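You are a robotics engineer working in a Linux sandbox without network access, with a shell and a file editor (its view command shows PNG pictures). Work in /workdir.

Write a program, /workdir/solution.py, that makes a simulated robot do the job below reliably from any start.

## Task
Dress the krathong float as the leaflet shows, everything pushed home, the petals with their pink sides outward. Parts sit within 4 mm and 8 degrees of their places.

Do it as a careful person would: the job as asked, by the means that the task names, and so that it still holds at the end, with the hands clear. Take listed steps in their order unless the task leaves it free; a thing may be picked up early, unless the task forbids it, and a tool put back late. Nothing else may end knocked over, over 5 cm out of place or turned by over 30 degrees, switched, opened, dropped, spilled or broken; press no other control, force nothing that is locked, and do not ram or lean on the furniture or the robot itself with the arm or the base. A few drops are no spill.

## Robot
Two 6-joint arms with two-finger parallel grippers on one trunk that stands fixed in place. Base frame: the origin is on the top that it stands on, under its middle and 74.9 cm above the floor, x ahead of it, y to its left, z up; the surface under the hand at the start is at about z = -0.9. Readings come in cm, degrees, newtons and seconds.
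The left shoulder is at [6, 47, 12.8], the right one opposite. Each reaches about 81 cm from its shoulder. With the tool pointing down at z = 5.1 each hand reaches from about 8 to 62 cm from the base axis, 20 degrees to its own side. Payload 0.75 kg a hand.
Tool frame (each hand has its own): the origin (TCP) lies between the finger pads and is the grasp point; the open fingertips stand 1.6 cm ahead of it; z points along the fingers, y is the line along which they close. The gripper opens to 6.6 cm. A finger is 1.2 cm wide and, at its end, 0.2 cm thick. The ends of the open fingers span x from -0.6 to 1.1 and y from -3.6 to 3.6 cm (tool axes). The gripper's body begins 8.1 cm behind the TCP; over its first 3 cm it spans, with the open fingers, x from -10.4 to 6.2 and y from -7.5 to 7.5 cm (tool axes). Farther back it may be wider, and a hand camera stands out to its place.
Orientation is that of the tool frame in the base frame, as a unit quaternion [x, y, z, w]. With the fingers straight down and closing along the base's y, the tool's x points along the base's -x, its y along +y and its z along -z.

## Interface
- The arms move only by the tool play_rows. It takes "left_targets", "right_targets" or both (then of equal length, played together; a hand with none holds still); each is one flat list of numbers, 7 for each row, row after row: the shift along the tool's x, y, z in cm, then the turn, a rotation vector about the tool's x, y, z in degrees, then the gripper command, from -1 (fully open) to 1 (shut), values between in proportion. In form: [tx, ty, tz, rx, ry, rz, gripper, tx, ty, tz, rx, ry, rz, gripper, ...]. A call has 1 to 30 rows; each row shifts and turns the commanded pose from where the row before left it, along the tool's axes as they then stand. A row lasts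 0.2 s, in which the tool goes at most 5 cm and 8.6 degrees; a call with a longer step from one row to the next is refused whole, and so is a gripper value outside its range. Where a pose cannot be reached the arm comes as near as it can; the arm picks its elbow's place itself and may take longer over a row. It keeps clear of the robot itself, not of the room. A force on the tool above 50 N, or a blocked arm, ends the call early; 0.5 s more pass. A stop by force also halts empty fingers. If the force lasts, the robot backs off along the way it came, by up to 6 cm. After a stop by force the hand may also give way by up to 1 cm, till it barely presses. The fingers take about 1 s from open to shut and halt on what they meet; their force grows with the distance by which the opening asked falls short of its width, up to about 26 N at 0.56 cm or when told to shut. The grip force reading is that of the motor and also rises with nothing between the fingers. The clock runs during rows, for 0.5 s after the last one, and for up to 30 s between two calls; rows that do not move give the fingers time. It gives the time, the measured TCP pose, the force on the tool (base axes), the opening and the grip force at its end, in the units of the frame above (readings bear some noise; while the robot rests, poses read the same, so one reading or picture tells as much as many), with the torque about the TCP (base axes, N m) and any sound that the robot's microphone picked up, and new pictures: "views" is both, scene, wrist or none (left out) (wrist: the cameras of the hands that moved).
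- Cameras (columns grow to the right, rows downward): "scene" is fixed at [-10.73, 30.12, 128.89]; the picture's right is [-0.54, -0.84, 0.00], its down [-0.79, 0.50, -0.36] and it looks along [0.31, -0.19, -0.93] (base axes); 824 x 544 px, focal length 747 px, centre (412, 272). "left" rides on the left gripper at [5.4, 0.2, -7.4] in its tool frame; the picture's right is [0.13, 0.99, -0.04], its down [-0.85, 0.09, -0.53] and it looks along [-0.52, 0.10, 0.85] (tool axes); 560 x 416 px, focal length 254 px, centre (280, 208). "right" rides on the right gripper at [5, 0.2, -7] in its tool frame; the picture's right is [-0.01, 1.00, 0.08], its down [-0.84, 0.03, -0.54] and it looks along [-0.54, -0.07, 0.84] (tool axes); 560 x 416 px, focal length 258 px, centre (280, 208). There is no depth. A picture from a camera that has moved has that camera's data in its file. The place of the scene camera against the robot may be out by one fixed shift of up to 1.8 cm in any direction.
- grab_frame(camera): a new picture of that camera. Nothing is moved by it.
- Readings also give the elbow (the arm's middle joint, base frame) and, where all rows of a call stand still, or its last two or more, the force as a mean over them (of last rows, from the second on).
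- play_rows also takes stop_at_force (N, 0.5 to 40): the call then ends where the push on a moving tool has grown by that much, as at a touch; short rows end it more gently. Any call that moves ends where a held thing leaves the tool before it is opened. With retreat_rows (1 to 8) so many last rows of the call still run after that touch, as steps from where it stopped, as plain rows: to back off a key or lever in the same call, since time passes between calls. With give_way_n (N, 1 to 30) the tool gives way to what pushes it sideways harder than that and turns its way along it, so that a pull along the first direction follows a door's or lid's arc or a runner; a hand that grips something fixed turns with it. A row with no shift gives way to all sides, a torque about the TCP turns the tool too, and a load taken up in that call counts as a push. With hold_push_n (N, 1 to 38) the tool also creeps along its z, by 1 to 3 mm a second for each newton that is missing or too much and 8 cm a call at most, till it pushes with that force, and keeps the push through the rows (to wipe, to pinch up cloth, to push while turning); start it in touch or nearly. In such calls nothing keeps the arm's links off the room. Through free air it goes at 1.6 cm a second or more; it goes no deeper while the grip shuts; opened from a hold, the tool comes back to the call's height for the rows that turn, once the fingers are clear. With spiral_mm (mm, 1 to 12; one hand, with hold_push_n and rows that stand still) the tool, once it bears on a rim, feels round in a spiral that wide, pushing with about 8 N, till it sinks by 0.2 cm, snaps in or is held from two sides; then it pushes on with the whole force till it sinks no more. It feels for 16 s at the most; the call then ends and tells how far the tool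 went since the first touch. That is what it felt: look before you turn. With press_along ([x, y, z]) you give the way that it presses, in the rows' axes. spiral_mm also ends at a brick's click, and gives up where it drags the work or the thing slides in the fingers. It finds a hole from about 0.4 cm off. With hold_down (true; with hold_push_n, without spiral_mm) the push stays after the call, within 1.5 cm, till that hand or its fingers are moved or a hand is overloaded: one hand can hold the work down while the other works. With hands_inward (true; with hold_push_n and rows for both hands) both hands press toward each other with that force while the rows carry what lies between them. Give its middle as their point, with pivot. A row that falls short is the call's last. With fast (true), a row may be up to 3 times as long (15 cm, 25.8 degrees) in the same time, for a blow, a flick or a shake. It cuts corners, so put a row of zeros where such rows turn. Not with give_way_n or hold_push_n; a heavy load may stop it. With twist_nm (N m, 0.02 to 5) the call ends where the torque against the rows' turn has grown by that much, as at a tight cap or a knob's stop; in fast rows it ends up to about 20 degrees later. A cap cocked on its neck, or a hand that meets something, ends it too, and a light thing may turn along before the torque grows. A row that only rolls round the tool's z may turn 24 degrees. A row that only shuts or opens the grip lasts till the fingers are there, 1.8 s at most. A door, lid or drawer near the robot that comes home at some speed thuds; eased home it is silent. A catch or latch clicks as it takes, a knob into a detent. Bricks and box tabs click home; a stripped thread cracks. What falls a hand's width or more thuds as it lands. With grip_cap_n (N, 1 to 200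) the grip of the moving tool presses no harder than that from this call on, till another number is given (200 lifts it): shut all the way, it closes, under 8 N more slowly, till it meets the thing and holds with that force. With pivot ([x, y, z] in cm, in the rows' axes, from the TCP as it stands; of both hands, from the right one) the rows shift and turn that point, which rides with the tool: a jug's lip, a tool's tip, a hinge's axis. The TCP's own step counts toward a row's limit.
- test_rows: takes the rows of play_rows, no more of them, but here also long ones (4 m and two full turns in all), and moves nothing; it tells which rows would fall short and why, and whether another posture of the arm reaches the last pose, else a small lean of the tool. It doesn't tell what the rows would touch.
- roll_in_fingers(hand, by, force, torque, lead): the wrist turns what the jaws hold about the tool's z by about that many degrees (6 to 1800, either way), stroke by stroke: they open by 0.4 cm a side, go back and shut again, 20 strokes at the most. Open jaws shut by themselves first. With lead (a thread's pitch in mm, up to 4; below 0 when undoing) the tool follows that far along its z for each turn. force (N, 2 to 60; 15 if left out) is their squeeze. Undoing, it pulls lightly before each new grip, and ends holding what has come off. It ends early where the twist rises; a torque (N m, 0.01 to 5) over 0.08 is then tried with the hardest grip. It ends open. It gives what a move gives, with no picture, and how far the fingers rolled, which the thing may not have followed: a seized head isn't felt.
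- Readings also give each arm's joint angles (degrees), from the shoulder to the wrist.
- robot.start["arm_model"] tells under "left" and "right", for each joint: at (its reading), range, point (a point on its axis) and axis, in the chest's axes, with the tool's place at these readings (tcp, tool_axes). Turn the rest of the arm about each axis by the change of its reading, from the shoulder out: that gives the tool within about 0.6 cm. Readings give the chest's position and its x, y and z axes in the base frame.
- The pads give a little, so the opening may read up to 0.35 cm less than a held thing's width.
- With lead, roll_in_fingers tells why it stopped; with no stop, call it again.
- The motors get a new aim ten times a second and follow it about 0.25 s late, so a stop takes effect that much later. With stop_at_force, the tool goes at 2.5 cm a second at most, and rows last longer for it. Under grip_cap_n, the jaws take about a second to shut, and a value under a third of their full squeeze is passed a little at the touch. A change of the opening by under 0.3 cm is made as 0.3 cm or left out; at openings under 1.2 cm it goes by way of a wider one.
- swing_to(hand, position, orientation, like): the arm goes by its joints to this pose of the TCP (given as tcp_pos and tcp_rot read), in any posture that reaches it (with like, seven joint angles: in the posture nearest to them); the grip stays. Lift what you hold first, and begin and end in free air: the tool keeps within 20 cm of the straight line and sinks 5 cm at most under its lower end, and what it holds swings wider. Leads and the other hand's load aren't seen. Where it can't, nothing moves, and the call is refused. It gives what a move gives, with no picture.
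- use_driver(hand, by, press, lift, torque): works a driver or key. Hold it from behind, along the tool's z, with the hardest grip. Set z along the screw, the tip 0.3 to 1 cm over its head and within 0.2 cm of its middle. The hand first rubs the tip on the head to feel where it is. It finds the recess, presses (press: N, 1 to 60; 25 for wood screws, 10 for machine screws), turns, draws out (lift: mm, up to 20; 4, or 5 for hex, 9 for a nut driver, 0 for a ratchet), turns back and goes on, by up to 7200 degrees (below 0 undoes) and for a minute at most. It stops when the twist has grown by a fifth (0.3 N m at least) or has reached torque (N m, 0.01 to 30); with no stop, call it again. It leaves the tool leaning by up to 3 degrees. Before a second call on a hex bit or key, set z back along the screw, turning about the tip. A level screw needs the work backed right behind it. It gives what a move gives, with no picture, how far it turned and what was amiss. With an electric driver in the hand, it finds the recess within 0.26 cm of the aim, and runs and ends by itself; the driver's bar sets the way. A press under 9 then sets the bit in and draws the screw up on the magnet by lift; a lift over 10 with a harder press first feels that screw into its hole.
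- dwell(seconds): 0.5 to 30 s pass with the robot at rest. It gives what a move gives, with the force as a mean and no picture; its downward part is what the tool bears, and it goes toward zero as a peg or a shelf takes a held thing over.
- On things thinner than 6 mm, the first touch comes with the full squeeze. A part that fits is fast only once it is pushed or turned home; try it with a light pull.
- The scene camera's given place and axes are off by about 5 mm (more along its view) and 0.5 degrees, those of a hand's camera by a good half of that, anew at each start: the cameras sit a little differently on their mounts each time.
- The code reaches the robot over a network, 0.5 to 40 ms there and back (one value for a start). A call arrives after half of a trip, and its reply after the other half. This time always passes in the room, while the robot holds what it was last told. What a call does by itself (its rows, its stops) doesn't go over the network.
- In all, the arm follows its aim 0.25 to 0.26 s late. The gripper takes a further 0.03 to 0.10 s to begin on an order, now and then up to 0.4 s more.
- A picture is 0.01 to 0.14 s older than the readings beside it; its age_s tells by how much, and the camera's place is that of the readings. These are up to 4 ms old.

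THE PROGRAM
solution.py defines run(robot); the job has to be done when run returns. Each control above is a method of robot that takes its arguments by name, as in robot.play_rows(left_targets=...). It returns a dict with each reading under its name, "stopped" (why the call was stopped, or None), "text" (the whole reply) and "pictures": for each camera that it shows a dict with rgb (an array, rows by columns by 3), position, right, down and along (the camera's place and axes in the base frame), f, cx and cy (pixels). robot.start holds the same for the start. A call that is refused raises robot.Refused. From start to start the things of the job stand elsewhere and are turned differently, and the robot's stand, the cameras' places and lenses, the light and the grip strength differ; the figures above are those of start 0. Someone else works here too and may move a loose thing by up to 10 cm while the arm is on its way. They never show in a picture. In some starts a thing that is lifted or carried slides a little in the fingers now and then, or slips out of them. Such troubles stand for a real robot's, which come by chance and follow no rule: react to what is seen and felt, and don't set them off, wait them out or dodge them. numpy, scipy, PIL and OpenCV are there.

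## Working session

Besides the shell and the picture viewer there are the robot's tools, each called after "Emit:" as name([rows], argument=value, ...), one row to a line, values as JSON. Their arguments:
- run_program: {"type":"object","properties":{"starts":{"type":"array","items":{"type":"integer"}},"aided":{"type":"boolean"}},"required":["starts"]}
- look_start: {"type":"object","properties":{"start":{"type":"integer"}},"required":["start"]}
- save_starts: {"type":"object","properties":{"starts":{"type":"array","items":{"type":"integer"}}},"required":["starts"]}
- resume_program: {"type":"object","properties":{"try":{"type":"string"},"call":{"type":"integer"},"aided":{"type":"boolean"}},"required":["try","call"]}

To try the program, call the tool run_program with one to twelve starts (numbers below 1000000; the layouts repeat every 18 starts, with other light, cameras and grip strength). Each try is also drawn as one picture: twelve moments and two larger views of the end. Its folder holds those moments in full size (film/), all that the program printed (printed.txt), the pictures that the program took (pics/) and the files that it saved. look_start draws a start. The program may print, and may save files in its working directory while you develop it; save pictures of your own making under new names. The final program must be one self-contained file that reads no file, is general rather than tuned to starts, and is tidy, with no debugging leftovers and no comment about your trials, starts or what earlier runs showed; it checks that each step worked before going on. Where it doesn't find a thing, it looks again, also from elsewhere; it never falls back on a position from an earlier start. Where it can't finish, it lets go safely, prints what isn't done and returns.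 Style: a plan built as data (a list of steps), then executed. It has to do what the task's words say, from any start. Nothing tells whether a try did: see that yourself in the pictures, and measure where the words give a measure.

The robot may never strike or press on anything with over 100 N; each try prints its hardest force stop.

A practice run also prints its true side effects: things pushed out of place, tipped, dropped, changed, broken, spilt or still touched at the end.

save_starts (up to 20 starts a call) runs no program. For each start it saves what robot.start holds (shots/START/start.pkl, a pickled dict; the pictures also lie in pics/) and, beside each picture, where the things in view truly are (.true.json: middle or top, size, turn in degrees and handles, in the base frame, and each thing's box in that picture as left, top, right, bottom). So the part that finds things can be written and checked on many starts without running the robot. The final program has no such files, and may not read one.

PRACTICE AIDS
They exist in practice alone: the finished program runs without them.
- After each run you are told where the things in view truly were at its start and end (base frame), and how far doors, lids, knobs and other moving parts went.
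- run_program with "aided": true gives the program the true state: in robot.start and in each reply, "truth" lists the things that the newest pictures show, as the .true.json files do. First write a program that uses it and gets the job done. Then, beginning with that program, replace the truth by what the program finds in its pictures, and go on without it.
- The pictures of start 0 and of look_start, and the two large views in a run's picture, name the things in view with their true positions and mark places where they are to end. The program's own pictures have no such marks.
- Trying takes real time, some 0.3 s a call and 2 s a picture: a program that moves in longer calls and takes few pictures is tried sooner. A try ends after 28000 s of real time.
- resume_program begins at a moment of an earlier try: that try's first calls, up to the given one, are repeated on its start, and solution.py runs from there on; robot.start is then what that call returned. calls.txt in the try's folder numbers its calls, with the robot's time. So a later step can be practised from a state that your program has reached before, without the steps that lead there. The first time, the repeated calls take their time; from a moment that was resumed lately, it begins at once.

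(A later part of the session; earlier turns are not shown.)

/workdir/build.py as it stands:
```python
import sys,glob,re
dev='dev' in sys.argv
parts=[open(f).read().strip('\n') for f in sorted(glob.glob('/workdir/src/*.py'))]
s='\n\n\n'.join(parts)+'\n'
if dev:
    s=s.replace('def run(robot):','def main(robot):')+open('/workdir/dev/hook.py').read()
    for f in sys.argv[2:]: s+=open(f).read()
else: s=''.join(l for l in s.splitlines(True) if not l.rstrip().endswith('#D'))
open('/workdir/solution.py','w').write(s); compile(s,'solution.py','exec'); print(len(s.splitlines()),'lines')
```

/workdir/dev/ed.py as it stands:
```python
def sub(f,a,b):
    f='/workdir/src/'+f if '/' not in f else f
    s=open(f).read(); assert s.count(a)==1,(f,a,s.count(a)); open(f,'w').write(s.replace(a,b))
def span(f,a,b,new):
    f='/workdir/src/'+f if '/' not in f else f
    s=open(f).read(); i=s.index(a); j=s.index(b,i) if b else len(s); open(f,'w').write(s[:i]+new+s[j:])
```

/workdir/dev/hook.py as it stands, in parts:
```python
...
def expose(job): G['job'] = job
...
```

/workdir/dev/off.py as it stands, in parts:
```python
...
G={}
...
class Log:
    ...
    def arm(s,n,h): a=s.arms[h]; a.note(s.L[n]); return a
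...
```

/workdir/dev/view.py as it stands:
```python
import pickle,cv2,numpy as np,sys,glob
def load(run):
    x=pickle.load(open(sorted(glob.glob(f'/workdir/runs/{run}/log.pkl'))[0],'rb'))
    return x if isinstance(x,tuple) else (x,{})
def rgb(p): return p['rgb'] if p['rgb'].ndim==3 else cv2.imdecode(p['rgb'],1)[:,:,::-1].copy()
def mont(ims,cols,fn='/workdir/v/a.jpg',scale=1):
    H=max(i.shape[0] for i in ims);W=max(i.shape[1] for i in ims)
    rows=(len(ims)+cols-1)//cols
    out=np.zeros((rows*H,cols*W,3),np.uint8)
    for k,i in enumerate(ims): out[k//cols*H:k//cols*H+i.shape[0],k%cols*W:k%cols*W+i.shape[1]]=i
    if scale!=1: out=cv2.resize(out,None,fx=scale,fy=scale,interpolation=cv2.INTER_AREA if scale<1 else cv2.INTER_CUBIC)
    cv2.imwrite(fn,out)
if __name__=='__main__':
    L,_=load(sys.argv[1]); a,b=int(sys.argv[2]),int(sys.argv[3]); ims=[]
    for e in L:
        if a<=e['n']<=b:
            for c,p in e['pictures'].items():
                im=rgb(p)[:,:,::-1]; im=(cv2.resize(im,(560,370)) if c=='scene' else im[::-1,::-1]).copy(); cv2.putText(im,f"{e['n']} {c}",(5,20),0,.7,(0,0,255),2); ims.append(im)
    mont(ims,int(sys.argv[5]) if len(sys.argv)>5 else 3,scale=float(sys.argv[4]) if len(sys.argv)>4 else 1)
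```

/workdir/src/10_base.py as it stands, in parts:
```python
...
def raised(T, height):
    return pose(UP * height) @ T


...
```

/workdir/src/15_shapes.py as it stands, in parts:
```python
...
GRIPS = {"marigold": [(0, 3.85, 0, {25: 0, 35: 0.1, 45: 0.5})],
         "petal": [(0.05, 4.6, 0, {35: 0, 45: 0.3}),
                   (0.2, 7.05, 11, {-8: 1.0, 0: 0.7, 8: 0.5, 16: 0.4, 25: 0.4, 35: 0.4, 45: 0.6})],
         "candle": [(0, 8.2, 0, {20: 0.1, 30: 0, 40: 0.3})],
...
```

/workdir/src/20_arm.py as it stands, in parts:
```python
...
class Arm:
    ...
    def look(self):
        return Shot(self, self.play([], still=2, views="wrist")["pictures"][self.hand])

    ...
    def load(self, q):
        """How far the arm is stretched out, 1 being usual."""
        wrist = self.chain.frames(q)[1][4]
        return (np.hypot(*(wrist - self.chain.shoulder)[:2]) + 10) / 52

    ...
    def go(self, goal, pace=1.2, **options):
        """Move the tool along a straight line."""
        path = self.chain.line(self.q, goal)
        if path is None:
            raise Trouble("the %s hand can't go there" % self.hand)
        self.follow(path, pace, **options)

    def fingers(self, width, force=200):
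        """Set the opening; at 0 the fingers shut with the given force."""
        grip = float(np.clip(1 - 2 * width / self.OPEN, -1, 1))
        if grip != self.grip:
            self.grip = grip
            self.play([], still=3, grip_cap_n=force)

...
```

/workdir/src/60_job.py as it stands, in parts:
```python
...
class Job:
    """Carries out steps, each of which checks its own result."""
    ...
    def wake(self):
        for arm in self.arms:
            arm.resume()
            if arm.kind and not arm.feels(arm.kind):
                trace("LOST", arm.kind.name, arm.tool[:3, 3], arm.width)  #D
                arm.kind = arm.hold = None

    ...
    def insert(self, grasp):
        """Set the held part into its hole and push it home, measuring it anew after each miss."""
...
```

Emit:
resume_program(try="033_start801467", call=1290)

```text
start 801467: the program ran to its end; ended at 1890 s after 14 calls; force stops 0; side effects: krathong petal2 is still touched; picture: runs/034_start801467/film.png
truly, at the start (base frame, cm): banana trunk float middle [36.5, 2.1, 1.5], turned -95.0 degrees; marigold middle [20.1, -17.8, 2.7], turned 40.0 degrees; marigold middle [19.9, -24.9, 2.7], turned -58.0 degrees; marigold middle [19.6, -32.0, 2.7], turned -49.0 degrees; marigold middle [26.6, -21.4, 2.7], turned 66.0 degrees; marigold middle [26.4, -28.9, 2.7], turned 16.0 degrees; folded leaf petal middle [26.3, 38.5, 5.0], turned -98.0 degrees; folded leaf petal middle [24.7, 28.2, 5.0], turned -98.0 degrees; folded leaf petal middle [33.4, 37.4, 5.0], turned -98.0 degrees; folded leaf petal middle [31.9, 27.1, 5.0], turned -98.0 degrees; folded leaf petal middle [40.5, 36.4, 5.0], turned -98.0 degrees; folded leaf petal middle [39.0, 26.1, 5.0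], turned -98.0 degrees; folded leaf petal middle [47.6, 35.3, 5.0], turned -98.0 degrees; folded leaf petal middle [46.1, 25.0, 5.0], turned -99.0 degrees; yellow candle middle [33.6, -25.4, 5.1], turned -73.0 degrees; incense stick middle [40.7, -17.9, 8.1], turned -92.0 degrees
truly, at the end (base frame, cm): banana trunk float middle [36.5, 2.8, 1.5], turned -95.0 degrees; marigold middle [32.3, 0.3, 4.0], turned -22.0 degrees; marigold middle [37.6, -1.9, 4.0], turned -104.0 degrees; marigold middle [38.4, 7.4, 4.0], turned -99.0 degrees; marigold middle [41.4, 2.5, 4.0], turned 107.0 degrees; marigold middle [32.8, 6.0, 4.0], turned -27.0 degrees; folded leaf petal middle [25.8, 38.4, 5.0], turned -98.0 degrees; folded leaf petal middle [24.4, 28.1, 5.0], turned -98.0 degrees; folded leaf petal middle [21.7, 2.4, 8.9], turned -47.0 degrees; folded leaf petal middle [31.5, 27.1, 5.0], turned -98.0 degrees; folded leaf petal middle [42.5, 7.9, 6.3], turned 130.0 degrees; folded leaf petal middle [37.2, 11.3, 6.3], turned 175.0 degrees; folded leaf petal middle [28.1, 3.6, 6.3], turned -94.0 degrees; folded leaf petal middle [41.6, -3.1, 6.3], turned 40.0 degrees; yellow candle middle [32.6, -26.2, 5.1], turned -72.0 degrees; incense stick middle [39.6, -18.6, 8.1], turned -91.0 degrees
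22 4 0.73 25.4
10 6 0.73 25.3
5 8 0.73 25.5
2.5 10 0.73 24.9
1.2 12 0.73 24.3
22 14 0.73 25.1
```

```bash
cd /workdir; cat runs/034_start801467/trace.txt | head; python - <<'E'
exec(open('/workdir/dev/off.py').read())
L,ex=load('034_start801467')
ims=[cv2.resize(rgb(e['pictures']['left'])[::-1,::-1,::-1][130:330,200:360],None,fx=2,fy=2,interpolation=cv2.INTER_CUBIC) for e in L[1:] if 'left' in e['pictures']]
mont(ims,6)
L,ex=load('033_start801467')
for e in L[1:1100]:
    if e['kw'].get('grip_cap_n',200)<200: h='left' if 'left_targets' in e['kw'] else 'right'; print(e['n'],h,e['kw']['grip_cap_n'],[(x[h+'_grasp_force'],x[h+'_grip_width']) for x in L[e['n']:e['n']+12:5]])
E
```

```text
14 1890 END 20.37 1.92
116 right 10 [(6.5, 2.57), (8.2, 2.48), (7.7, 2.48)]
162 right 10 [(6.8, 2.61), (8.9, 2.48), (8.8, 2.48)]
222 right 10 [(7.6, 2.51), (7.9, 2.48), (8.3, 2.48)]
259 right 10 [(8.4, 2.48), (7.9, 2.48), (8.2, 2.48)]
299 right 10 [(7.4, 2.64), (9.1, 2.48), (8.3, 2.48)]
382 left 22 [(24.8, 0.73), (25.0, 0.73), (25.2, 0.73)]
470 left 22 [(21.2, 0.73), (22.1, 0.73), (21.4, 0.73)]
829 left 22 [(21.7, 0.79), (21.6, 0.76), (22.2, 0.76)]
887 left 22 [(25.2, 0.73), (25.2, 0.73), (25.4, 0.73)]
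957 right 22 [(17.7, 0.79), (18.2, 0.79), (18.1, 0.79)]
1011 left 22 [(25.0, 0.73), (25.2, 0.73), (25.1, 0.73)]
```

View /workdir/v/a.jpg

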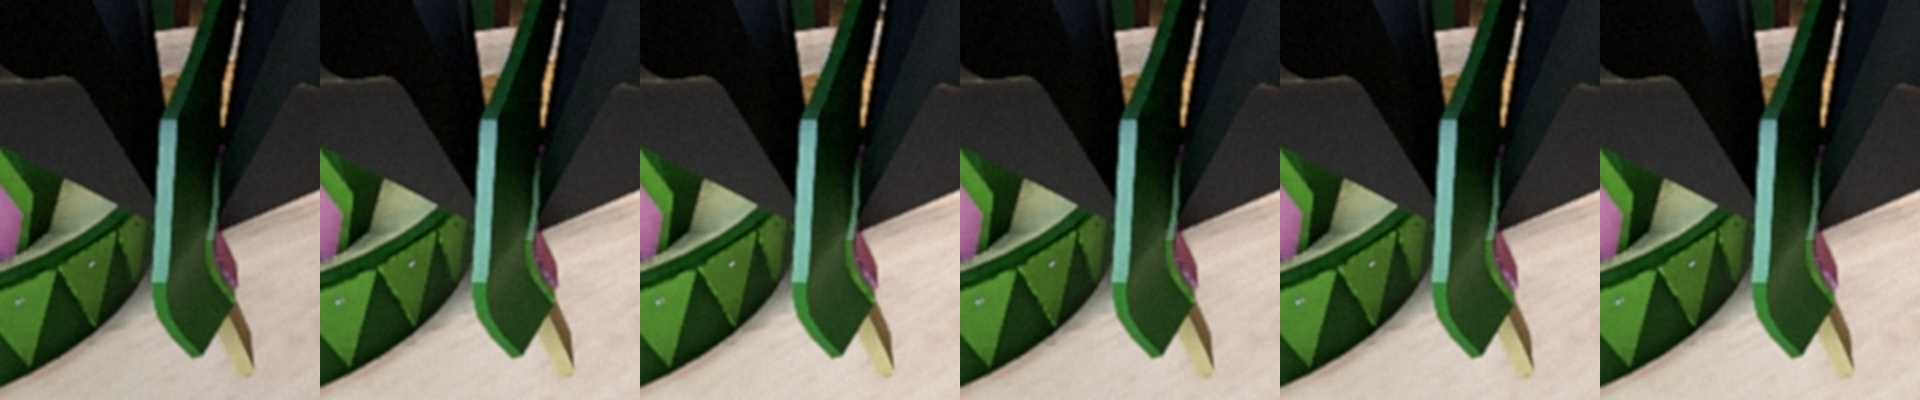

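```bash
cd /workdir && cat > dev/t_x.py <<'E'

def main(robot):
    job=Job(robot); expose(job); job.wake(); arm=job.arms[0]
    def show(f): arm.look(); print(f,G['rec'].n,arm.width,G['rec'].last['left_grasp_force'])
    for i,f in enumerate((6,2)):
        arm.go(raised(arm.tool,0.6*(-1)**i),0.1,grip_cap_n=f); show(f)
    for w in (0.35,0.5,0.65):
        arm.fingers(w,3); show(w)
    arm.fingers(0,22); show(0)
E
python build.py dev dev/t_res.py dev/t_x.py; cat > dev/x1.py <<'E'
exec(open('/workdir/dev/off.py').read())
L,ex=load(sys.argv[1])
ims=[cv2.resize(rgb(e['pictures']['left'])[::-1,::-1,::-1][130:330,200:360],None,fx=1.5,fy=1.5,interpolation=cv2.INTER_CUBIC) for e in L[1:] if 'left' in e['pictures']]
mont(ims,6)
E
```

```text
1957 lines
```

Emit:
resume_program(try="033_start801467", call=1290)

```text
start 801467: the program ran to its end; ended at 1893 s after 14 calls; force stops 0; side effects: krathong petal2 is still touched; picture: runs/035_start801467/film.png
truly, at the start (base frame, cm): banana trunk float middle [36.5, 2.1, 1.5], turned -95.0 degrees; marigold middle [20.1, -17.8, 2.7], turned 40.0 degrees; marigold middle [19.9, -24.9, 2.7], turned -58.0 degrees; marigold middle [19.6, -32.0, 2.7], turned -49.0 degrees; marigold middle [26.6, -21.4, 2.7], turned 66.0 degrees; marigold middle [26.4, -28.9, 2.7], turned 16.0 degrees; folded leaf petal middle [26.3, 38.5, 5.0], turned -98.0 degrees; folded leaf petal middle [24.7, 28.2, 5.0], turned -98.0 degrees; folded leaf petal middle [33.4, 37.4, 5.0], turned -98.0 degrees; folded leaf petal middle [31.9, 27.1, 5.0], turned -98.0 degrees; folded leaf petal middle [40.5, 36.4, 5.0], turned -98.0 degrees; folded leaf petal middle [39.0, 26.1, 5.0], turned -98.0 degrees; folded leaf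 petal middle [47.6, 35.3, 5.0], turned -98.0 degrees; folded leaf petal middle [46.1, 25.0, 5.0], turned -99.0 degrees; yellow candle middle [33.6, -25.4, 5.1], turned -73.0 degrees; incense stick middle [40.7, -17.9, 8.1], turned -92.0 degrees
truly, at the end (base frame, cm): banana trunk float middle [36.5, 2.8, 1.5], turned -95.0 degrees; marigold middle [32.3, 0.3, 4.0], turned -22.0 degrees; marigold middle [37.6, -1.9, 4.0], turned -104.0 degrees; marigold middle [38.4, 7.4, 4.0], turned -99.0 degrees; marigold middle [41.4, 2.5, 4.0], turned 107.0 degrees; marigold middle [32.8, 6.0, 4.0], turned -27.0 degrees; folded leaf petal middle [25.8, 38.4, 5.0], turned -98.0 degrees; folded leaf petal middle [24.4, 28.1, 5.0], turned -98.0 degrees; folded leaf petal middle [21.8, 2.4, 8.8], turned -47.0 degrees; folded leaf petal middle [31.5, 27.1, 5.0], turned -98.0 degrees; folded leaf petal middle [42.5, 7.9, 6.3], turned 130.0 degrees; folded leaf petal middle [37.2, 11.3, 6.3], turned 175.0 degrees; folded leaf petal middle [28.1, 3.6, 6.3], turned -94.0 degrees; folded leaf petal middle [41.6, -3.1, 6.3], turned 40.0 degrees; yellow candle middle [32.6, -26.2, 5.1], turned -72.0 degrees; incense stick middle [39.6, -18.6, 8.1], turned -91.0 degrees
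6 4 0.73 25.4
2 6 0.73 25.6
0.35 8 0.73 25.2
0.5 10 0.73 25.2
0.65 12 0.73 24.9
0 14 0.73 25.0
```

```bash
cd /workdir && python - <<'E'
import glob,pickle,numpy as np,collections
R=sum([pickle.load(open(f,'rb')) for f in sorted(glob.glob('/workdir/v/bend_*.pkl'))],[])
B=np.array((-15,-10,-5,0,5,10,15.))
D=collections.defaultdict(list)
for r in R:
    w=np.exp((r['F'][:,0]-r['F'][:,0].max())/.01); w/=w.sum()
    lo=np.linalg.norm(r['hold'][:3,3])<6
    if r['k']==0 and not(r['run'].endswith('801467') and r['n']>1100): D[r['hand'],r['hole'],'low' if lo else 'high'].append((r['hit'],w@B,r['hold'][1,3]*np.sign(r['hold'][1,0]),np.hypot(*r['off'])))
    elif r['k']: D['later',0,'low' if lo else 'high'].append((r['hit'],w@B,r['hold'][1,3]*np.sign(r['hold'][1,0]),np.hypot(*r['off'])))
for k in sorted(D):
    v=np.array(D[k],float); print(k,len(v),'miss',int(len(v)-v[:,0].sum()),'bend %.1f+-%.1f tip %.2f+-%.2f off %.2f'%(v[:,1].mean(),v[:,1].std(),v[:,2].mean(),v[:,2].std(),v[:,3].mean()))
E
grep -n "PAD\b.*=\|^TIPS\|^PAD" src/10_base.py; grep -h "MISS petal\|SUNK petal" runs/01[678]_*/trace.txt runs/023*/trace.txt | wc -l
```

```text
('later', 0, 'high') 24 miss 4 bend -1.1+-1.9 tip 0.93+-0.42 off 0.08
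('later', 0, 'low') 37 miss 22 bend 1.6+-8.4 tip 0.17+-0.22 off 0.07
('left', 1, 'high') 3 miss 0 bend 1.4+-1.2 tip 0.63+-0.07 off 0.06
('left', 1, 'low') 23 miss 0 bend -0.1+-2.9 tip 0.01+-0.05 off 0.08
('left', 2, 'high') 14 miss 0 bend 1.0+-2.3 tip 0.96+-0.36 off 0.08
('left', 2, 'low') 20 miss 1 bend -0.8+-2.9 tip 0.01+-0.05 off 0.07
('left', 3, 'high') 14 miss 2 bend 0.4+-2.2 tip 0.77+-0.17 off 0.08
('left', 3, 'low') 17 miss 3 bend -1.0+-2.4 tip 0.04+-0.05 off 0.05
('left', 4, 'high') 31 miss 2 bend -1.9+-2.3 tip 0.78+-0.17 off 0.06
('left', 5, 'high') 18 miss 2 bend -0.9+-1.2 tip 0.85+-0.15 off 0.07
('left', 5, 'low') 57 miss 13 bend -3.6+-2.6 tip 0.05+-0.08 off 0.07
('left', 6, 'high') 24 miss 0 bend -2.5+-2.5 tip 0.62+-0.13 off 0.06
('left', 6, 'low') 10 miss 0 bend -3.4+-2.6 tip 0.08+-0.06 off 0.08
('left', 7, 'low') 11 miss 1 bend -4.7+-2.6 tip 0.02+-0.05 off 0.05
('right', 1, 'high') 1 miss 0 bend 1.9+-0.0 tip 0.90+-0.00 off 0.03
('right', 1, 'low') 4 miss 0 bend -0.0+-2.3 tip 0.02+-0.01 off 0.08
('right', 6, 'high') 1 miss 0 bend -1.5+-0.0 tip 0.89+-0.00 off 0.06
('right', 6, 'low') 4 miss 0 bend -3.8+-2.2 tip 0.02+-0.02 off 0.05
('right', 7, 'high') 26 miss 3 bend -1.4+-2.5 tip 0.83+-0.23 off 0.06
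('right', 8, 'high') 34 miss 3 bend 0.7+-3.2 tip 0.89+-0.26 off 0.06
24:PAD = np.array([0.25, 0.0, 0.7])  # the middle of the pads, in the tool frame
25:TIPS = np.array([0.25, 0.0, 1.65])  # the fingertips, in the tool frame
587
```

```bash
cd /workdir && python - <<'E'
import sys; sys.path.insert(0,'/workdir/dev')
from ed import *
sub('15_shapes.py','''(0.05, 4.6, 0, {35: 0, 45: 0.3}),
''','''(0.05, 4.6, 0, {35: 1.8, 45: 2.1}),  # the leaf flexes there, and the pads can lock it bent
''')
E
python build.py dev && (python dev/fake.py 17 > /tmp/f1 2>&1 & python dev/fake.py 9 > /tmp/f2 2>&1; wait); tail -n 3 /tmp/f1 /tmp/f2; grep -h "stage petal\|TROUBLE\|MISS" runs/F_start17_/trace.txt runs/F_start9_/trace.txt | cut -c1-300
```

```text
1936 lines
==> /tmp/f1 <==
The krathong is dressed.
17 seated 17 hits 0 miss 0 noview 0 trouble 0 938 1332 END 80.53 79.53

==> /tmp/f2 <==
The krathong is dressed.
9 seated 17 hits 0 miss 0 noview 0 trouble 0 955 1354 END 80.9 80.5
108 270 stage petal 27.22 [('l', None, 5, 7.4, 19), ('l', None, 4, 7.4, 19), ('r', 5, 7, 7.4, 19), ('l', None, 5, 7.4, 19), ('l', None, 2, 7.4, 19), ('l', None, 3, 7.4, 19), ('l', None, 6, 7.4, 19), ('r', 6, 8, 7.4, 19), ('l', None, 6, 7.4, 19), ('l', None, 1, 7.4, 36)]
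109 268 stage petal 30.65 [('l', None, 5, 7.2, 19), ('r', 5, 7, 7.2, 19), ('l', None, 5, 7.2, 19), ('r', 5, 8, 7.2, 14), ('l', None, 5, 7.2, 19), ('l', None, 3, 7.2, 19), ('l', None, 6, 7.2, 27), ('l', None, 4, 7.2, 19), ('l', None, 1, 7.2, 46), ('l', None, 2, 7.2, 19)]
```

Emit:
run_program(starts=[801467,3015,15,20411,66150,143287,298764,334921,407733,589106,713580,876543])

```text
start 801467: the program ran to its end; ended at 1635 s after 1144 calls; force stops 0; side effects: none; picture: runs/036_start801467/film.png
truly, at the start (base frame, cm): banana trunk float middle [36.5, 2.1, 1.5], turned -95.0 degrees; marigold middle [20.1, -17.8, 2.7], turned 40.0 degrees; marigold middle [19.9, -24.9, 2.7], turned -58.0 degrees; marigold middle [19.6, -32.0, 2.7], turned -49.0 degrees; marigold middle [26.6, -21.4, 2.7], turned 66.0 degrees; marigold middle [26.4, -28.9, 2.7], turned 16.0 degrees; folded leaf petal middle [26.3, 38.5, 5.0], turned -98.0 degrees; folded leaf petal middle [24.7, 28.2, 5.0], turned -98.0 degrees; folded leaf petal middle [33.4, 37.4, 5.0], turned -98.0 degrees; folded leaf petal middle [31.9, 27.1, 5.0], turned -98.0 degrees; folded leaf petal middle [40.5, 36.4, 5.0], turned -98.0 degrees; folded leaf petal middle [39.0, 26.1, 5.0], turned -98.0 degrees; folded leaf petal middle [47.6, 35.3, 5.0], turned -98.0 degrees; folded leaf petal middle [46.1, 25.0, 5.0], turned -99.0 degrees; yellow candle middle [33.6, -25.4, 5.1], turned -73.0 degrees; incense stick middle [40.7, -17.9, 8.1], turned -92.0 degrees
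truly, at the end (base frame, cm): banana trunk float middle [36.1, 2.0, 1.5], turned -94.0 degrees; marigold middle [31.9, -0.6, 4.0], turned -18.0 degrees; marigold middle [32.4, 5.2, 4.0], turned -115.0 degrees; marigold middle [38.0, 6.5, 4.0], turned -102.0 degrees; marigold middle [41.0, 1.6, 4.0], turned 109.0 degrees; marigold middle [37.3, -2.7, 4.0], turned -18.0 degrees; folded leaf petal middle [44.6, 1.4, 6.3], turned 86.0 degrees; folded leaf petal middle [31.0, 8.0, 6.3], turned -139.0 degrees; folded leaf petal middle [36.8, 10.5, 6.3], turned 175.0 degrees; folded leaf petal middle [35.4, -6.5, 6.3], turned -3.0 degrees; folded leaf petal middle [42.1, 7.1, 6.3], turned 131.0 degrees; folded leaf petal middle [27.7, 2.7, 6.3], turned -94.0 degrees; folded leaf petal middle [41.2, -4.0, 6.3], turned 40.0 degrees; folded leaf petal middle [30.2, -3.1, 6.3], turned -49.0 degrees; yellow candle middle [36.1, 2.0, 6.5], turned -55.0 degrees; incense stick middle [35.0, 0.0, 9.5], turned -73.0 degrees
The krathong is dressed.

start 3015: the program ran to its end; ended at 1614 s after 1041 calls; force stops 0; side effects: none; picture: runs/036_start3015/film.png
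truly, at the start (base frame, cm): banana trunk float middle [36.7, -2.7, 1.8], turned -94.0 degrees; marigold middle [24.2, -22.5, 3.0], turned 151.0 degrees; marigold middle [23.9, -29.4, 3.0], turned 170.0 degrees; marigold middle [23.7, -36.4, 3.0], turned 142.0 degrees; marigold middle [30.5, -26.0, 3.0], turned -121.0 degrees; marigold middle [30.3, -33.4, 3.0], turned 104.0 degrees; folded leaf petal middle [25.3, 32.6, 5.2], turned -92.0 degrees; folded leaf petal middle [25.0, 22.5, 5.2], turned -92.0 degrees; folded leaf petal middle [32.4, 32.4, 5.2], turned -92.0 degrees; folded leaf petal middle [32.0, 22.2, 5.2], turned -92.0 degrees; folded leaf petal middle [39.4, 32.2, 5.2], turned -92.0 degrees; folded leaf petal middle [39.1, 22.0, 5.2], turned -92.0 degrees; folded leaf petal middle [46.4, 31.9, 5.2], turned -92.0 degrees; folded leaf petal middle [46.1, 21.7, 5.2], turned -92.0 degrees; yellow candle middle [37.4, -29.9, 5.4], turned -64.0 degrees; incense stick middle [44.5, -22.8, 8.3], turned -92.0 degrees
truly, at the end (base frame, cm): banana trunk float middle [36.6, -2.7, 1.8], turned -94.0 degrees; marigold middle [38.4, 1.8, 4.3], turned 113.0 degrees; marigold middle [32.5, -5.2, 4.3], turned 144.0 degrees; marigold middle [41.4, -3.0, 4.3], turned 115.0 degrees; marigold middle [37.8, -7.3, 4.3], turned -73.0 degrees; marigold middle [32.9, 0.4, 4.3], turned 154.0 degrees; folded leaf petal middle [25.4, 32.8, 5.2], turned -92.0 degrees; folded leaf petal middle [36.0, -11.0, 6.5], turned -4.0 degrees; folded leaf petal middle [32.4, 32.5, 5.2], turned -92.0 degrees; folded leaf petal middle [31.6, 3.1, 6.5], turned -139.0 degrees; folded leaf petal middle [39.4, 32.2, 5.2], turned -92.0 degrees; folded leaf petal middle [28.3, -2.1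, 6.5], turned -94.0 degrees; folded leaf petal middle [16.0, -5.8, 0.7], turned 68.0 degrees; folded leaf petal middle [46.1, 21.8, 5.2], turned -92.0 degrees; yellow candle middle [36.4, -30.5, 5.4], turned -63.0 degrees; incense stick middle [43.3, -23.4, 8.3], turned -91.0 degrees
Not done, since the petal gave way. The float lacks: candle, petal, petal, petal, petal, petal, incense, incense, incense.

start 15: the program ran to its end; ended at 1672 s after 1078 calls; force stops 0; side effects: none; picture: runs/036_start15/film.png
truly, at the start (base frame, cm): banana trunk float middle [39.9, -7.0, 1.1], turned -89.0 degrees; marigold middle [28.4, -27.0, 2.2], turned 102.0 degrees; marigold middle [29.3, -33.9, 2.2], turned 142.0 degrees; marigold middle [30.1, -40.8, 2.2], turned 110.0 degrees; marigold middle [35.3, -29.4, 2.2], turned -148.0 degrees; marigold middle [36.2, -36.8, 2.2], turned 158.0 degrees; folded leaf petal middle [19.2, 28.2, 4.5], turned -86.0 degrees; folded leaf petal middle [19.8, 17.9, 4.5], turned -86.0 degrees; folded leaf petal middle [26.2, 28.6, 4.5], turned -86.0 degrees; folded leaf petal middle [26.9, 18.4, 4.5], turned -86.0 degrees; folded leaf petal middle [33.3, 29.1, 4.5], turned -86.0 degrees; folded leaf petal middle [33.9, 18.9, 4.5], turned -86.0 degrees; folded leaf petal middle [40.3, 29.5, 4.5], turned -86.0 degrees; folded leaf petal middle [41.0, 19.3, 4.5], turned -87.0 degrees; yellow candle middle [42.7, -32.3, 4.7], turned -176.0 degrees; incense stick middle [48.5, -24.0, 7.6], turned -83.0 degrees
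truly, at the end (base frame, cm): banana trunk float middle [24.5, -3.4, 1.1], turned -52.0 degrees; marigold middle [22.9, 1.1, 3.5], turned 38.0 degrees; marigold middle [28.5, -6.1, 3.5], turned 173.0 degrees; marigold middle [28.4, -0.5, 3.5], turned 136.0 degrees; marigold middle [19.7, -4.1, 4.1], turned -33.0 degrees; marigold middle [23.2, -8.0, 3.5], turned 119.0 degrees; folded leaf petal middle [18.7, 28.0, 4.5], turned -85.0 degrees; folded leaf petal middle [30.9, 1.3, 5.8], turned 127.0 degrees; folded leaf petal middle [17.4, -1.1, 3.7], turned -41.0 degrees; folded leaf petal middle [26.7, 18.4, 4.5], turned -85.0 degrees; folded leaf petal middle [32.7, -4.4, 5.8], turned 83.0 degrees; folded leaf petal middle [25.5, 4.7, 5.8], turned 172.0 degrees; folded leaf petal middle [36.5, -10.1, 1.6], turned -161.0 degrees; folded leaf petal middle [29.3, -9.7, 5.8], turned 38.0 degrees; yellow candle middle [41.8, -32.5, 4.7], turned -176.0 degrees; incense stick middle [47.6, -24.2, 7.6], turned -83.0 degrees
Not done, since there is no way to set every marigold. The float lacks: candle, petal, petal, petal, petal, marigold, incense, incense, incense.

start 20411: the program ran to its end; ended at 1581 s after 1071 calls; force stops 0; side effects: none; picture: runs/036_start20411/film.png
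truly, at the start (base frame, cm): banana trunk float middle [36.5, 2.1, 1.5], turned -95.0 degrees; marigold middle [20.1, -17.8, 2.7], turned 40.0 degrees; marigold middle [19.9, -24.9, 2.7], turned -58.0 degrees; marigold middle [19.6, -32.0, 2.7], turned -49.0 degrees; marigold middle [26.6, -21.4, 2.7], turned 66.0 degrees; marigold middle [26.4, -28.9, 2.7], turned 16.0 degrees; folded leaf petal middle [26.3, 38.5, 5.0], turned -98.0 degrees; folded leaf petal middle [24.7, 28.2, 5.0], turned -98.0 degrees; folded leaf petal middle [33.4, 37.4, 5.0], turned -98.0 degrees; folded leaf petal middle [31.9, 27.1, 5.0], turned -98.0 degrees; folded leaf petal middle [40.5, 36.4, 5.0], turned -98.0 degrees; folded leaf petal middle [39.0, 26.1, 5.0], turned -98.0 degrees; folded leaf petal middle [47.6, 35.3, 5.0], turned -98.0 degrees; folded leaf petal middle [46.1, 25.0, 5.0], turned -98.0 degrees; yellow candle middle [33.6, -25.4, 5.1], turned -73.0 degrees; incense stick middle [40.7, -18.0, 8.1], turned -92.0 degrees
truly, at the end (base frame, cm): banana trunk float middle [36.5, 2.7, 1.5], turned -94.0 degrees; marigold middle [32.7, 5.9, 4.0], turned -40.0 degrees; marigold middle [41.3, 2.3, 4.0], turned -102.0 degrees; marigold middle [38.3, 7.2, 4.0], turned -100.0 degrees; marigold middle [32.3, 0.1, 4.0], turned 115.0 degrees; marigold middle [37.6, -2.1, 4.0], turned -12.0 degrees; folded leaf petal middle [45.0, 2.1, 6.3], turned 86.0 degrees; folded leaf petal middle [28.1, 3.3, 6.3], turned -93.0 degrees; folded leaf petal middle [31.4, 8.7, 6.3], turned -139.0 degrees; folded leaf petal middle [35.8, -5.7, 6.3], turned -4.0 degrees; folded leaf petal middle [42.4, 7.9, 6.3], turned 131.0 degrees; folded leaf petal middle [30.6, -2.4, 6.3], turned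 -49.0 degrees; folded leaf petal middle [37.1, 11.2, 6.3], turned 175.0 degrees; folded leaf petal middle [41.6, -3.2, 6.3], turned 41.0 degrees; yellow candle middle [36.5, 2.7, 6.5], turned -55.0 degrees; incense stick middle [35.4, 1.1, 9.5], turned -72.0 degrees
The krathong is dressed.

start 66150: the program ran to its end; ended at 1649 s after 1108 calls; force stops 0; side effects: none; picture: runs/036_start66150/film.png
truly, at the start (base frame, cm): banana trunk float middle [35.9, 0.9, 1.1], turned -88.0 degrees; marigold middle [26.1, -19.3, 2.4], turned -30.0 degrees; marigold middle [26.8, -26.7, 2.4], turned -40.0 degrees; marigold middle [27.4, -34.2, 2.4], turned 15.0 degrees; marigold middle [33.4, -22.2, 2.4], turned -160.0 degrees; marigold middle [34.1, -30.1, 2.4], turned -44.0 degrees; folded leaf petal middle [18.6, 32.6, 4.8], turned -80.0 degrees; folded leaf petal middle [20.6, 21.8, 4.8], turned -80.0 degrees; folded leaf petal middle [26.1, 33.9, 4.8], turned -80.0 degrees; folded leaf petal middle [28.0, 23.1, 4.8], turned -80.0 degrees; folded leaf petal middle [33.5, 35.3, 4.8], turned -80.0 degrees; folded leaf petal middle [35.5, 24.5, 4.8], turned -80.0 degrees; folded leaf petal middle [41.0, 36.6, 4.8], turned -80.0 degrees; folded leaf petal middle [42.9, 25.8, 4.8], turned -80.0 degrees; yellow candle middle [41.2, -25.5, 4.9], turned -156.0 degrees; incense stick middle [47.7, -16.7, 8.1], turned -85.0 degrees
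truly, at the end (base frame, cm): banana trunk float middle [35.8, 0.8, 1.1], turned -90.0 degrees; marigold middle [41.0, 0.8, 3.7], turned -76.0 degrees; marigold middle [37.4, 5.8, 3.7], turned -72.0 degrees; marigold middle [31.6, 3.9, 3.7], turned -11.0 degrees; marigold middle [31.7, -2.1, 3.7], turned -106.0 degrees; marigold middle [37.4, -4.1, 3.7], turned -52.0 degrees; folded leaf petal middle [35.9, 9.8, 6.2], turned -180.0 degrees; folded leaf petal middle [35.8, -8.1, 6.2], turned -1.0 degrees; folded leaf petal middle [44.8, 0.8, 6.2], turned 90.0 degrees; folded leaf petal middle [29.9, -5.0, 6.2], turned -45.0 degrees; folded leaf petal middle [30.0, 6.7, 6.2], turned -136.0 degrees; folded leaf petal middle [41.6, -5.1, 6.2], turned 44.0 degrees; folded leaf petal middle [41.7, 6.6, 6.2], turned 134.0 degrees; folded leaf petal middle [26.9, 0.9, 6.2], turned -90.0 degrees; yellow candle middle [35.8, 0.8, 6.3], turned -133.0 degrees; incense stick middle [34.4, -1.4, 9.5], turned -64.0 degrees
The krathong is dressed.

start 143287: the program ran to its end; ended at 1631 s after 1086 calls; force stops 0; side effects: none; picture: runs/036_start143287/film.png
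truly, at the start (base frame, cm): banana trunk float middle [36.4, -2.1, 1.6], turned -90.0 degrees; marigold middle [24.2, -22.3, 2.8], turned 28.0 degrees; marigold middle [24.5, -29.6, 2.8], turned -129.0 degrees; marigold middle [24.8, -36.8, 2.8], turned 86.0 degrees; marigold middle [31.1, -25.4, 2.8], turned -118.0 degrees; marigold middle [31.5, -33.1, 2.8], turned -150.0 degrees; folded leaf petal middle [20.2, 36.0, 5.2], turned -97.0 degrees; folded leaf petal middle [19.0, 25.4, 5.2], turned -97.0 degrees; folded leaf petal middle [27.5, 35.2, 5.2], turned -97.0 degrees; folded leaf petal middle [26.3, 24.6, 5.2], turned -97.0 degrees; folded leaf petal middle [34.9, 34.3, 5.2], turned -97.0 degrees; folded leaf petal middle [33.6, 23.7, 5.2], turned -97.0 degrees; folded leaf petal middle [42.2, 33.5, 5.2], turned -96.0 degrees; folded leaf petal middle [41.0, 22.9, 5.2], turned -97.0 degrees; yellow candle middle [38.6, -28.9, 5.3], turned 81.0 degrees; incense stick middle [45.6, -20.9, 8.5], turned -87.0 degrees
truly, at the end (base frame, cm): banana trunk float middle [36.5, -2.2, 1.6], turned -89.0 degrees; marigold middle [32.4, 0.7, 4.2], turned 57.0 degrees; marigold middle [41.5, -2.2, 4.2], turned -161.0 degrees; marigold middle [32.5, -5.3, 4.2], turned 56.0 degrees; marigold middle [38.0, 2.6, 4.2], turned -59.0 degrees; marigold middle [38.2, -7.0, 4.2], turned -171.0 degrees; folded leaf petal middle [42.1, 3.6, 6.5], turned 136.0 degrees; folded leaf petal middle [36.4, 6.6, 6.5], turned -180.0 degrees; folded leaf petal middle [30.9, -8.0, 6.5], turned -44.0 degrees; folded leaf petal middle [30.8, 3.4, 6.5], turned -134.0 degrees; folded leaf petal middle [45.3, -2.1, 6.5], turned 91.0 degrees; folded leaf petal middle [36.6, -11.0,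 6.5], turned 1.0 degrees; folded leaf petal middle [42.3, -7.9, 6.5], turned 46.0 degrees; folded leaf petal middle [27.7, -2.4, 6.5], turned -89.0 degrees; yellow candle middle [36.5, -2.2, 6.7], turned 107.0 degrees; incense stick middle [35.3, -4.4, 9.8], turned -64.0 degrees
The krathong is dressed.

start 298764: the program ran to its end; ended at 1788 s after 1219 calls; force stops 0; side effects: none; picture: runs/036_start298764/film.png
truly, at the start (base frame, cm): banana trunk float middle [35.9, 0.9, 1.1], turned -88.0 degrees; marigold middle [26.1, -19.3, 2.4], turned -30.0 degrees; marigold middle [26.8, -26.7, 2.4], turned -40.0 degrees; marigold middle [27.4, -34.2, 2.4], turned 15.0 degrees; marigold middle [33.4, -22.2, 2.4], turned -160.0 degrees; marigold middle [34.1, -30.1, 2.4], turned -44.0 degrees; folded leaf petal middle [18.6, 32.6, 4.8], turned -80.0 degrees; folded leaf petal middle [20.6, 21.8, 4.8], turned -80.0 degrees; folded leaf petal middle [26.1, 33.9, 4.8], turned -80.0 degrees; folded leaf petal middle [28.0, 23.1, 4.8], turned -80.0 degrees; folded leaf petal middle [33.5, 35.3, 4.8], turned -80.0 degrees; folded leaf petal middle [35.5, 24.5, 4.8], turned -80.0 degrees; folded leaf petal middle [41.0, 36.6, 4.8], turned -80.0 degrees; folded leaf petal middle [42.9, 25.8, 4.8], turned -80.0 degrees; yellow candle middle [41.2, -25.5, 4.9], turned -156.0 degrees; incense stick middle [47.7, -16.7, 8.1], turned -85.0 degrees
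truly, at the end (base frame, cm): banana trunk float middle [35.8, 1.2, 1.1], turned -88.0 degrees; marigold middle [40.9, 1.3, 3.7], turned -71.0 degrees; marigold middle [37.6, -3.7, 3.7], turned -73.0 degrees; marigold middle [37.2, 6.2, 3.7], turned 2.0 degrees; marigold middle [31.8, -2.0, 3.7], turned -103.0 degrees; marigold middle [31.5, 4.1, 3.7], turned -73.0 degrees; folded leaf petal middle [41.4, 7.2, 6.2], turned 137.0 degrees; folded leaf petal middle [41.8, -4.5, 6.2], turned 47.0 degrees; folded leaf petal middle [44.8, 1.5, 6.2], turned 93.0 degrees; folded leaf petal middle [30.2, -4.9, 6.2], turned -43.0 degrees; folded leaf petal middle [29.8, 6.8, 6.2], turned -134.0 degrees; folded leaf petal middle [36.1, -7.8, 6.2], turned 2.0 degrees; folded leaf petal middle [35.5, 10.2, 6.2], turned -178.0 degrees; folded leaf petal middle [26.8, 0.9, 6.2], turned -88.0 degrees; yellow candle middle [35.8, 1.2, 6.3], turned -130.0 degrees; incense stick middle [35.0, -0.9, 9.5], turned -63.0 degrees
The krathong is dressed.

start 334921: the program ran to its end; ended at 1567 s after 1055 calls; force stops 0; side effects: none; picture: runs/036_start334921/film.png
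truly, at the start (base frame, cm): banana trunk float middle [39.8, -2.3, 1.3], turned -88.0 degrees; marigold middle [28.2, -23.3, 2.5], turned -176.0 degrees; marigold middle [28.7, -30.3, 2.5], turned 28.0 degrees; marigold middle [29.2, -37.3, 2.5], turned -177.0 degrees; marigold middle [34.9, -26.1, 2.5], turned 103.0 degrees; marigold middle [35.5, -33.5, 2.5], turned 131.0 degrees; folded leaf petal middle [21.7, 33.2, 4.7], turned -89.0 degrees; folded leaf petal middle [22.0, 22.9, 4.7], turned -89.0 degrees; folded leaf petal middle [28.8, 33.3, 4.7], turned -89.0 degrees; folded leaf petal middle [29.1, 23.1, 4.7], turned -89.0 degrees; folded leaf petal middle [35.9, 33.5, 4.7], turned -89.0 degrees; folded leaf petal middle [36.2, 23.2, 4.7], turned -89.0 degrees; folded leaf petal middle [43.0, 33.7, 4.7], turned -88.0 degrees; folded leaf petal middle [43.3, 23.4, 4.7], turned -89.0 degrees; yellow candle middle [42.2, -29.3, 4.9], turned -155.0 degrees; incense stick middle [48.8, -21.2, 7.9], turned -86.0 degrees
truly, at the end (base frame, cm): banana trunk float middle [39.7, -2.5, 1.3], turned -90.0 degrees; marigold middle [35.8, -5.3, 3.8], turned 157.0 degrees; marigold middle [41.2, -7.1, 3.8], turned 2.0 degrees; marigold middle [44.5, -2.5, 3.8], turned -178.0 degrees; marigold middle [35.7, 0.3, 3.8], turned 142.0 degrees; marigold middle [41.1, 2.2, 3.8], turned 128.0 degrees; folded leaf petal middle [45.1, 3.1, 6.1], turned 136.0 degrees; folded leaf petal middle [31.3, -2.5, 6.1], turned -89.0 degrees; folded leaf petal middle [34.3, -8.0, 6.1], turned -44.0 degrees; folded leaf petal middle [39.8, -10.8, 6.1], turned 0.0 degrees; folded leaf petal middle [48.1, -2.4, 6.1], turned 91.0 degrees; folded leaf petal middle [34.2, 3.0, 6.1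], turned -134.0 degrees; folded leaf petal middle [39.6, 5.9, 6.1], turned -179.0 degrees; folded leaf petal middle [45.2, -7.9, 6.1], turned 46.0 degrees; yellow candle middle [39.7, -2.5, 6.2], turned -67.0 degrees; incense stick middle [38.5, -4.6, 9.2], turned -65.0 degrees
The krathong is dressed.

start 407733: the program ran to its end; ended at 1750 s after 1225 calls; force stops 0; side effects: none; picture: runs/036_start407733/film.png
truly, at the start (base frame, cm): banana trunk float middle [39.9, -7.0, 1.1], turned -89.0 degrees; marigold middle [28.4, -27.0, 2.2], turned 102.0 degrees; marigold middle [29.3, -33.9, 2.2], turned 142.0 degrees; marigold middle [30.1, -40.8, 2.2], turned 110.0 degrees; marigold middle [35.3, -29.4, 2.2], turned -148.0 degrees; marigold middle [36.2, -36.8, 2.2], turned 158.0 degrees; folded leaf petal middle [19.2, 28.1, 4.5], turned -86.0 degrees; folded leaf petal middle [19.8, 17.9, 4.5], turned -86.0 degrees; folded leaf petal middle [26.2, 28.6, 4.5], turned -86.0 degrees; folded leaf petal middle [26.9, 18.4, 4.5], turned -86.0 degrees; folded leaf petal middle [33.3, 29.0, 4.5], turned -86.0 degrees; folded leaf petal middle [33.9, 18.8, 4.5], turned -86.0 degrees; folded leaf petal middle [40.3, 29.5, 4.5], turned -86.0 degrees; folded leaf petal middle [41.0, 19.3, 4.5], turned -87.0 degrees; incense stick middle [48.6, -24.1, 7.6], turned -83.0 degrees; incense stick middle [50.6, -38.7, 7.6], turned -83.0 degrees
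truly, at the end (base frame, cm): banana trunk float middle [39.8, -6.7, 1.1], turned -90.0 degrees; marigold middle [41.3, -2.1, 3.5], turned 29.0 degrees; marigold middle [41.2, -11.3, 3.5], turned 138.0 degrees; marigold middle [44.6, -6.8, 3.5], turned 99.0 degrees; marigold middle [35.8, -3.8, 3.5], turned -61.0 degrees; marigold middle [35.8, -9.5, 3.5], turned 87.0 degrees; folded leaf petal middle [34.3, -1.1, 5.8], turned -135.0 degrees; folded leaf petal middle [48.0, -6.7, 5.8], turned 90.0 degrees; folded leaf petal middle [31.5, -6.6, 5.8], turned -91.0 degrees; folded leaf petal middle [45.3, -1.2, 5.8], turned 134.0 degrees; folded leaf petal middle [34.2, -12.1, 5.8], turned -45.0 degrees; folded leaf petal middle [39.7, 1.6, 5.8], turned 179.0 degrees; folded leaf petal middle [45.2, -12.2, 5.8], turned 45.0 degrees; folded leaf petal middle [39.8, -15.0, 5.8], turned -1.0 degrees; yellow candle middle [39.7, -6.7, 6.0], turned -151.0 degrees; incense stick middle [38.5, -8.7, 8.9], turned -70.0 degrees
The krathong is dressed.

start 589106: the program ran to its end; ended at 1564 s after 1031 calls; force stops 0; side effects: none; picture: runs/036_start589106/film.png
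truly, at the start (base frame, cm): banana trunk float middle [34.3, -2.3, 1.4], turned -93.0 degrees; marigold middle [22.1, -21.1, 2.5], turned -130.0 degrees; marigold middle [23.1, -35.3, 2.5], turned 32.0 degrees; marigold middle [28.9, -23.9, 2.5], turned -105.0 degrees; marigold middle [29.5, -31.5, 2.5], turned 114.0 degrees; folded leaf petal middle [17.0, 32.4, 4.8], turned -85.0 degrees; folded leaf petal middle [17.9, 22.1, 4.8], turned -85.0 degrees; folded leaf petal middle [24.1, 33.0, 4.8], turned -85.0 degrees; folded leaf petal middle [25.0, 22.7, 4.8], turned -85.0 degrees; folded leaf petal middle [31.3, 33.7, 4.8], turned -85.0 degrees; folded leaf petal middle [32.2, 23.3, 4.8], turned -85.0 degrees; folded leaf petal middle [38.4, 34.3, 4.8], turned -85.0 degrees; folded leaf petal middle [39.3, 24.0, 4.8], turned -85.0 degrees; yellow candle middle [36.2, -27.2, 5.0], turned -89.0 degrees; incense stick middle [42.9, -19.3, 8.0], turned -86.0 degrees; incense stick middle [43.2, -26.7, 8.0], turned -86.0 degrees
truly, at the end (base frame, cm): banana trunk float middle [34.2, -3.0, 1.4], turned -92.0 degrees; marigold middle [39.1, -3.2, 3.9], turned -133.0 degrees; marigold middle [30.1, -5.8, 3.9], turned 121.0 degrees; marigold middle [35.5, -7.7, 3.9], turned 13.0 degrees; marigold middle [35.8, 1.6, 3.9], turned -50.0 degrees; marigold middle [30.3, 0.0, 3.9], turned 164.0 degrees; folded leaf petal middle [34.4, 5.5, 6.2], turned 178.0 degrees; folded leaf petal middle [28.8, 2.7, 6.2], turned -137.0 degrees; folded leaf petal middle [39.9, 2.4, 6.2], turned 133.0 degrees; folded leaf petal middle [33.9, -11.5, 6.2], turned -2.0 degrees; folded leaf petal middle [28.5, -8.4, 6.2], turned -47.0 degrees; folded leaf petal middle [39.5, -8.7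, 6.2], turned 43.0 degrees; folded leaf petal middle [42.7, -3.2, 6.2], turned 88.0 degrees; folded leaf petal middle [25.7, -2.7, 6.2], turned -91.0 degrees; yellow candle middle [34.2, -3.0, 6.3], turned -62.0 degrees; incense stick middle [32.8, -5.1, 9.3], turned -63.0 degrees
The krathong is dressed.

start 713580: the program ran to its end; ended at 1738 s after 1174 calls; force stops 0; side effects: none; picture: runs/036_start713580/film.png
truly, at the start (base frame, cm): banana trunk float middle [39.2, -3.1, 1.6], turned -88.0 degrees; marigold middle [28.7, -27.2, 2.9], turned -121.0 degrees; marigold middle [30.0, -34.5, 2.9], turned 77.0 degrees; marigold middle [31.3, -41.7, 2.9], turned -32.0 degrees; marigold middle [36.1, -29.4, 2.9], turned -33.0 degrees; marigold middle [37.5, -37.1, 2.9], turned 38.0 degrees; folded leaf petal middle [20.0, 31.6, 5.3], turned -85.0 degrees; folded leaf petal middle [21.1, 20.9, 5.3], turned -85.0 degrees; folded leaf petal middle [27.5, 32.3, 5.3], turned -85.0 degrees; folded leaf petal middle [28.5, 21.5, 5.3], turned -85.0 degrees; folded leaf petal middle [34.9, 33.0, 5.3], turned -85.0 degrees; folded leaf petal middle [35.9, 22.2, 5.3], turned -85.0 degrees; folded leaf petal middle [42.3, 33.7, 5.3], turned -85.0 degrees; folded leaf petal middle [43.4, 22.9, 5.3], turned -85.0 degrees; incense stick middle [50.1, -23.1, 8.6], turned -80.0 degrees; incense stick middle [51.5, -30.8, 8.6], turned -80.0 degrees
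truly, at the end (base frame, cm): banana trunk float middle [38.9, -3.3, 1.6], turned -88.0 degrees; marigold middle [40.3, 1.6, 4.3], turned -67.0 degrees; marigold middle [40.6, -8.1, 4.3], turned 138.0 degrees; marigold middle [44.0, -3.2, 4.3], turned 66.0 degrees; marigold middle [34.6, -0.5, 4.3], turned 19.0 degrees; marigold middle [34.9, -6.4, 4.3], turned 116.0 degrees; folded leaf petal middle [44.4, 2.6, 6.6], turned 137.0 degrees; folded leaf petal middle [33.3, -9.3, 6.6], turned -43.0 degrees; folded leaf petal middle [44.8, -8.9, 6.6], turned 47.0 degrees; folded leaf petal middle [39.2, -12.1, 6.6], turned 2.0 degrees; folded leaf petal middle [47.7, -3.0, 6.6], turned 92.0 degrees; folded leaf petal middle [32.9, 2.3, 6.6], turned -133.0 degrees; folded leaf petal middle [38.5, 5.5, 6.6], turned -178.0 degrees; folded leaf petal middle [30.0, -3.7, 6.6], turned -88.0 degrees; yellow candle middle [38.9, -3.3, 6.8], turned -96.0 degrees; incense stick middle [38.0, -5.5, 9.9], turned -55.0 degrees
The krathong is dressed.

start 876543: the program ran to its end; ended at 1745 s after 1206 calls; force stops 0; side effects: none; picture: runs/036_start876543/film.png
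truly, at the start (base frame, cm): banana trunk float middle [39.9, -7.0, 1.1], turned -89.0 degrees; marigold middle [28.4, -27.0, 2.2], turned 102.0 degrees; marigold middle [29.3, -33.9, 2.2], turned 142.0 degrees; marigold middle [30.1, -40.8, 2.2], turned 110.0 degrees; marigold middle [35.3, -29.4, 2.2], turned -148.0 degrees; marigold middle [36.2, -36.8, 2.2], turned 158.0 degrees; folded leaf petal middle [19.2, 28.1, 4.5], turned -86.0 degrees; folded leaf petal middle [19.8, 17.9, 4.5], turned -86.0 degrees; folded leaf petal middle [26.2, 28.6, 4.5], turned -86.0 degrees; folded leaf petal middle [26.9, 18.4, 4.5], turned -86.0 degrees; folded leaf petal middle [33.3, 29.0, 4.5], turned -86.0 degrees; folded leaf petal middle [33.9, 18.8, 4.5], turned -86.0 degrees; folded leaf petal middle [40.3, 29.5, 4.5], turned -86.0 degrees; folded leaf petal middle [41.0, 19.3, 4.5], turned -86.0 degrees; yellow candle middle [42.7, -32.3, 4.7], turned -176.0 degrees; incense stick middle [48.6, -24.1, 7.6], turned -83.0 degrees
truly, at the end (base frame, cm): banana trunk float middle [40.6, -7.3, 1.1], turned -90.0 degrees; marigold middle [42.1, -2.8, 3.5], turned 31.0 degrees; marigold middle [36.7, -10.2, 3.5], turned 83.0 degrees; marigold middle [45.5, -7.3, 3.5], turned 90.0 degrees; marigold middle [36.7, -4.5, 3.5], turned -62.0 degrees; marigold middle [42.2, -11.9, 3.5], turned 140.0 degrees; folded leaf petal middle [40.5, 1.0, 5.8], turned -179.0 degrees; folded leaf petal middle [48.9, -7.3, 5.8], turned 90.0 degrees; folded leaf petal middle [35.1, -1.9, 5.8], turned -134.0 degrees; folded leaf petal middle [40.7, -15.7, 5.8], turned 1.0 degrees; folded leaf petal middle [32.3, -7.4, 5.8], turned -89.0 degrees; folded leaf petal middle [35.2, -12.9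, 5.8], turned -45.0 degrees; folded leaf petal middle [46.1, -1.9, 5.8], turned 136.0 degrees; folded leaf petal middle [46.1, -12.8, 5.8], turned 45.0 degrees; yellow candle middle [40.6, -7.4, 6.0], turned -87.0 degrees; incense stick middle [39.7, -9.0, 8.9], turned -64.0 degrees
The krathong is dressed.
```

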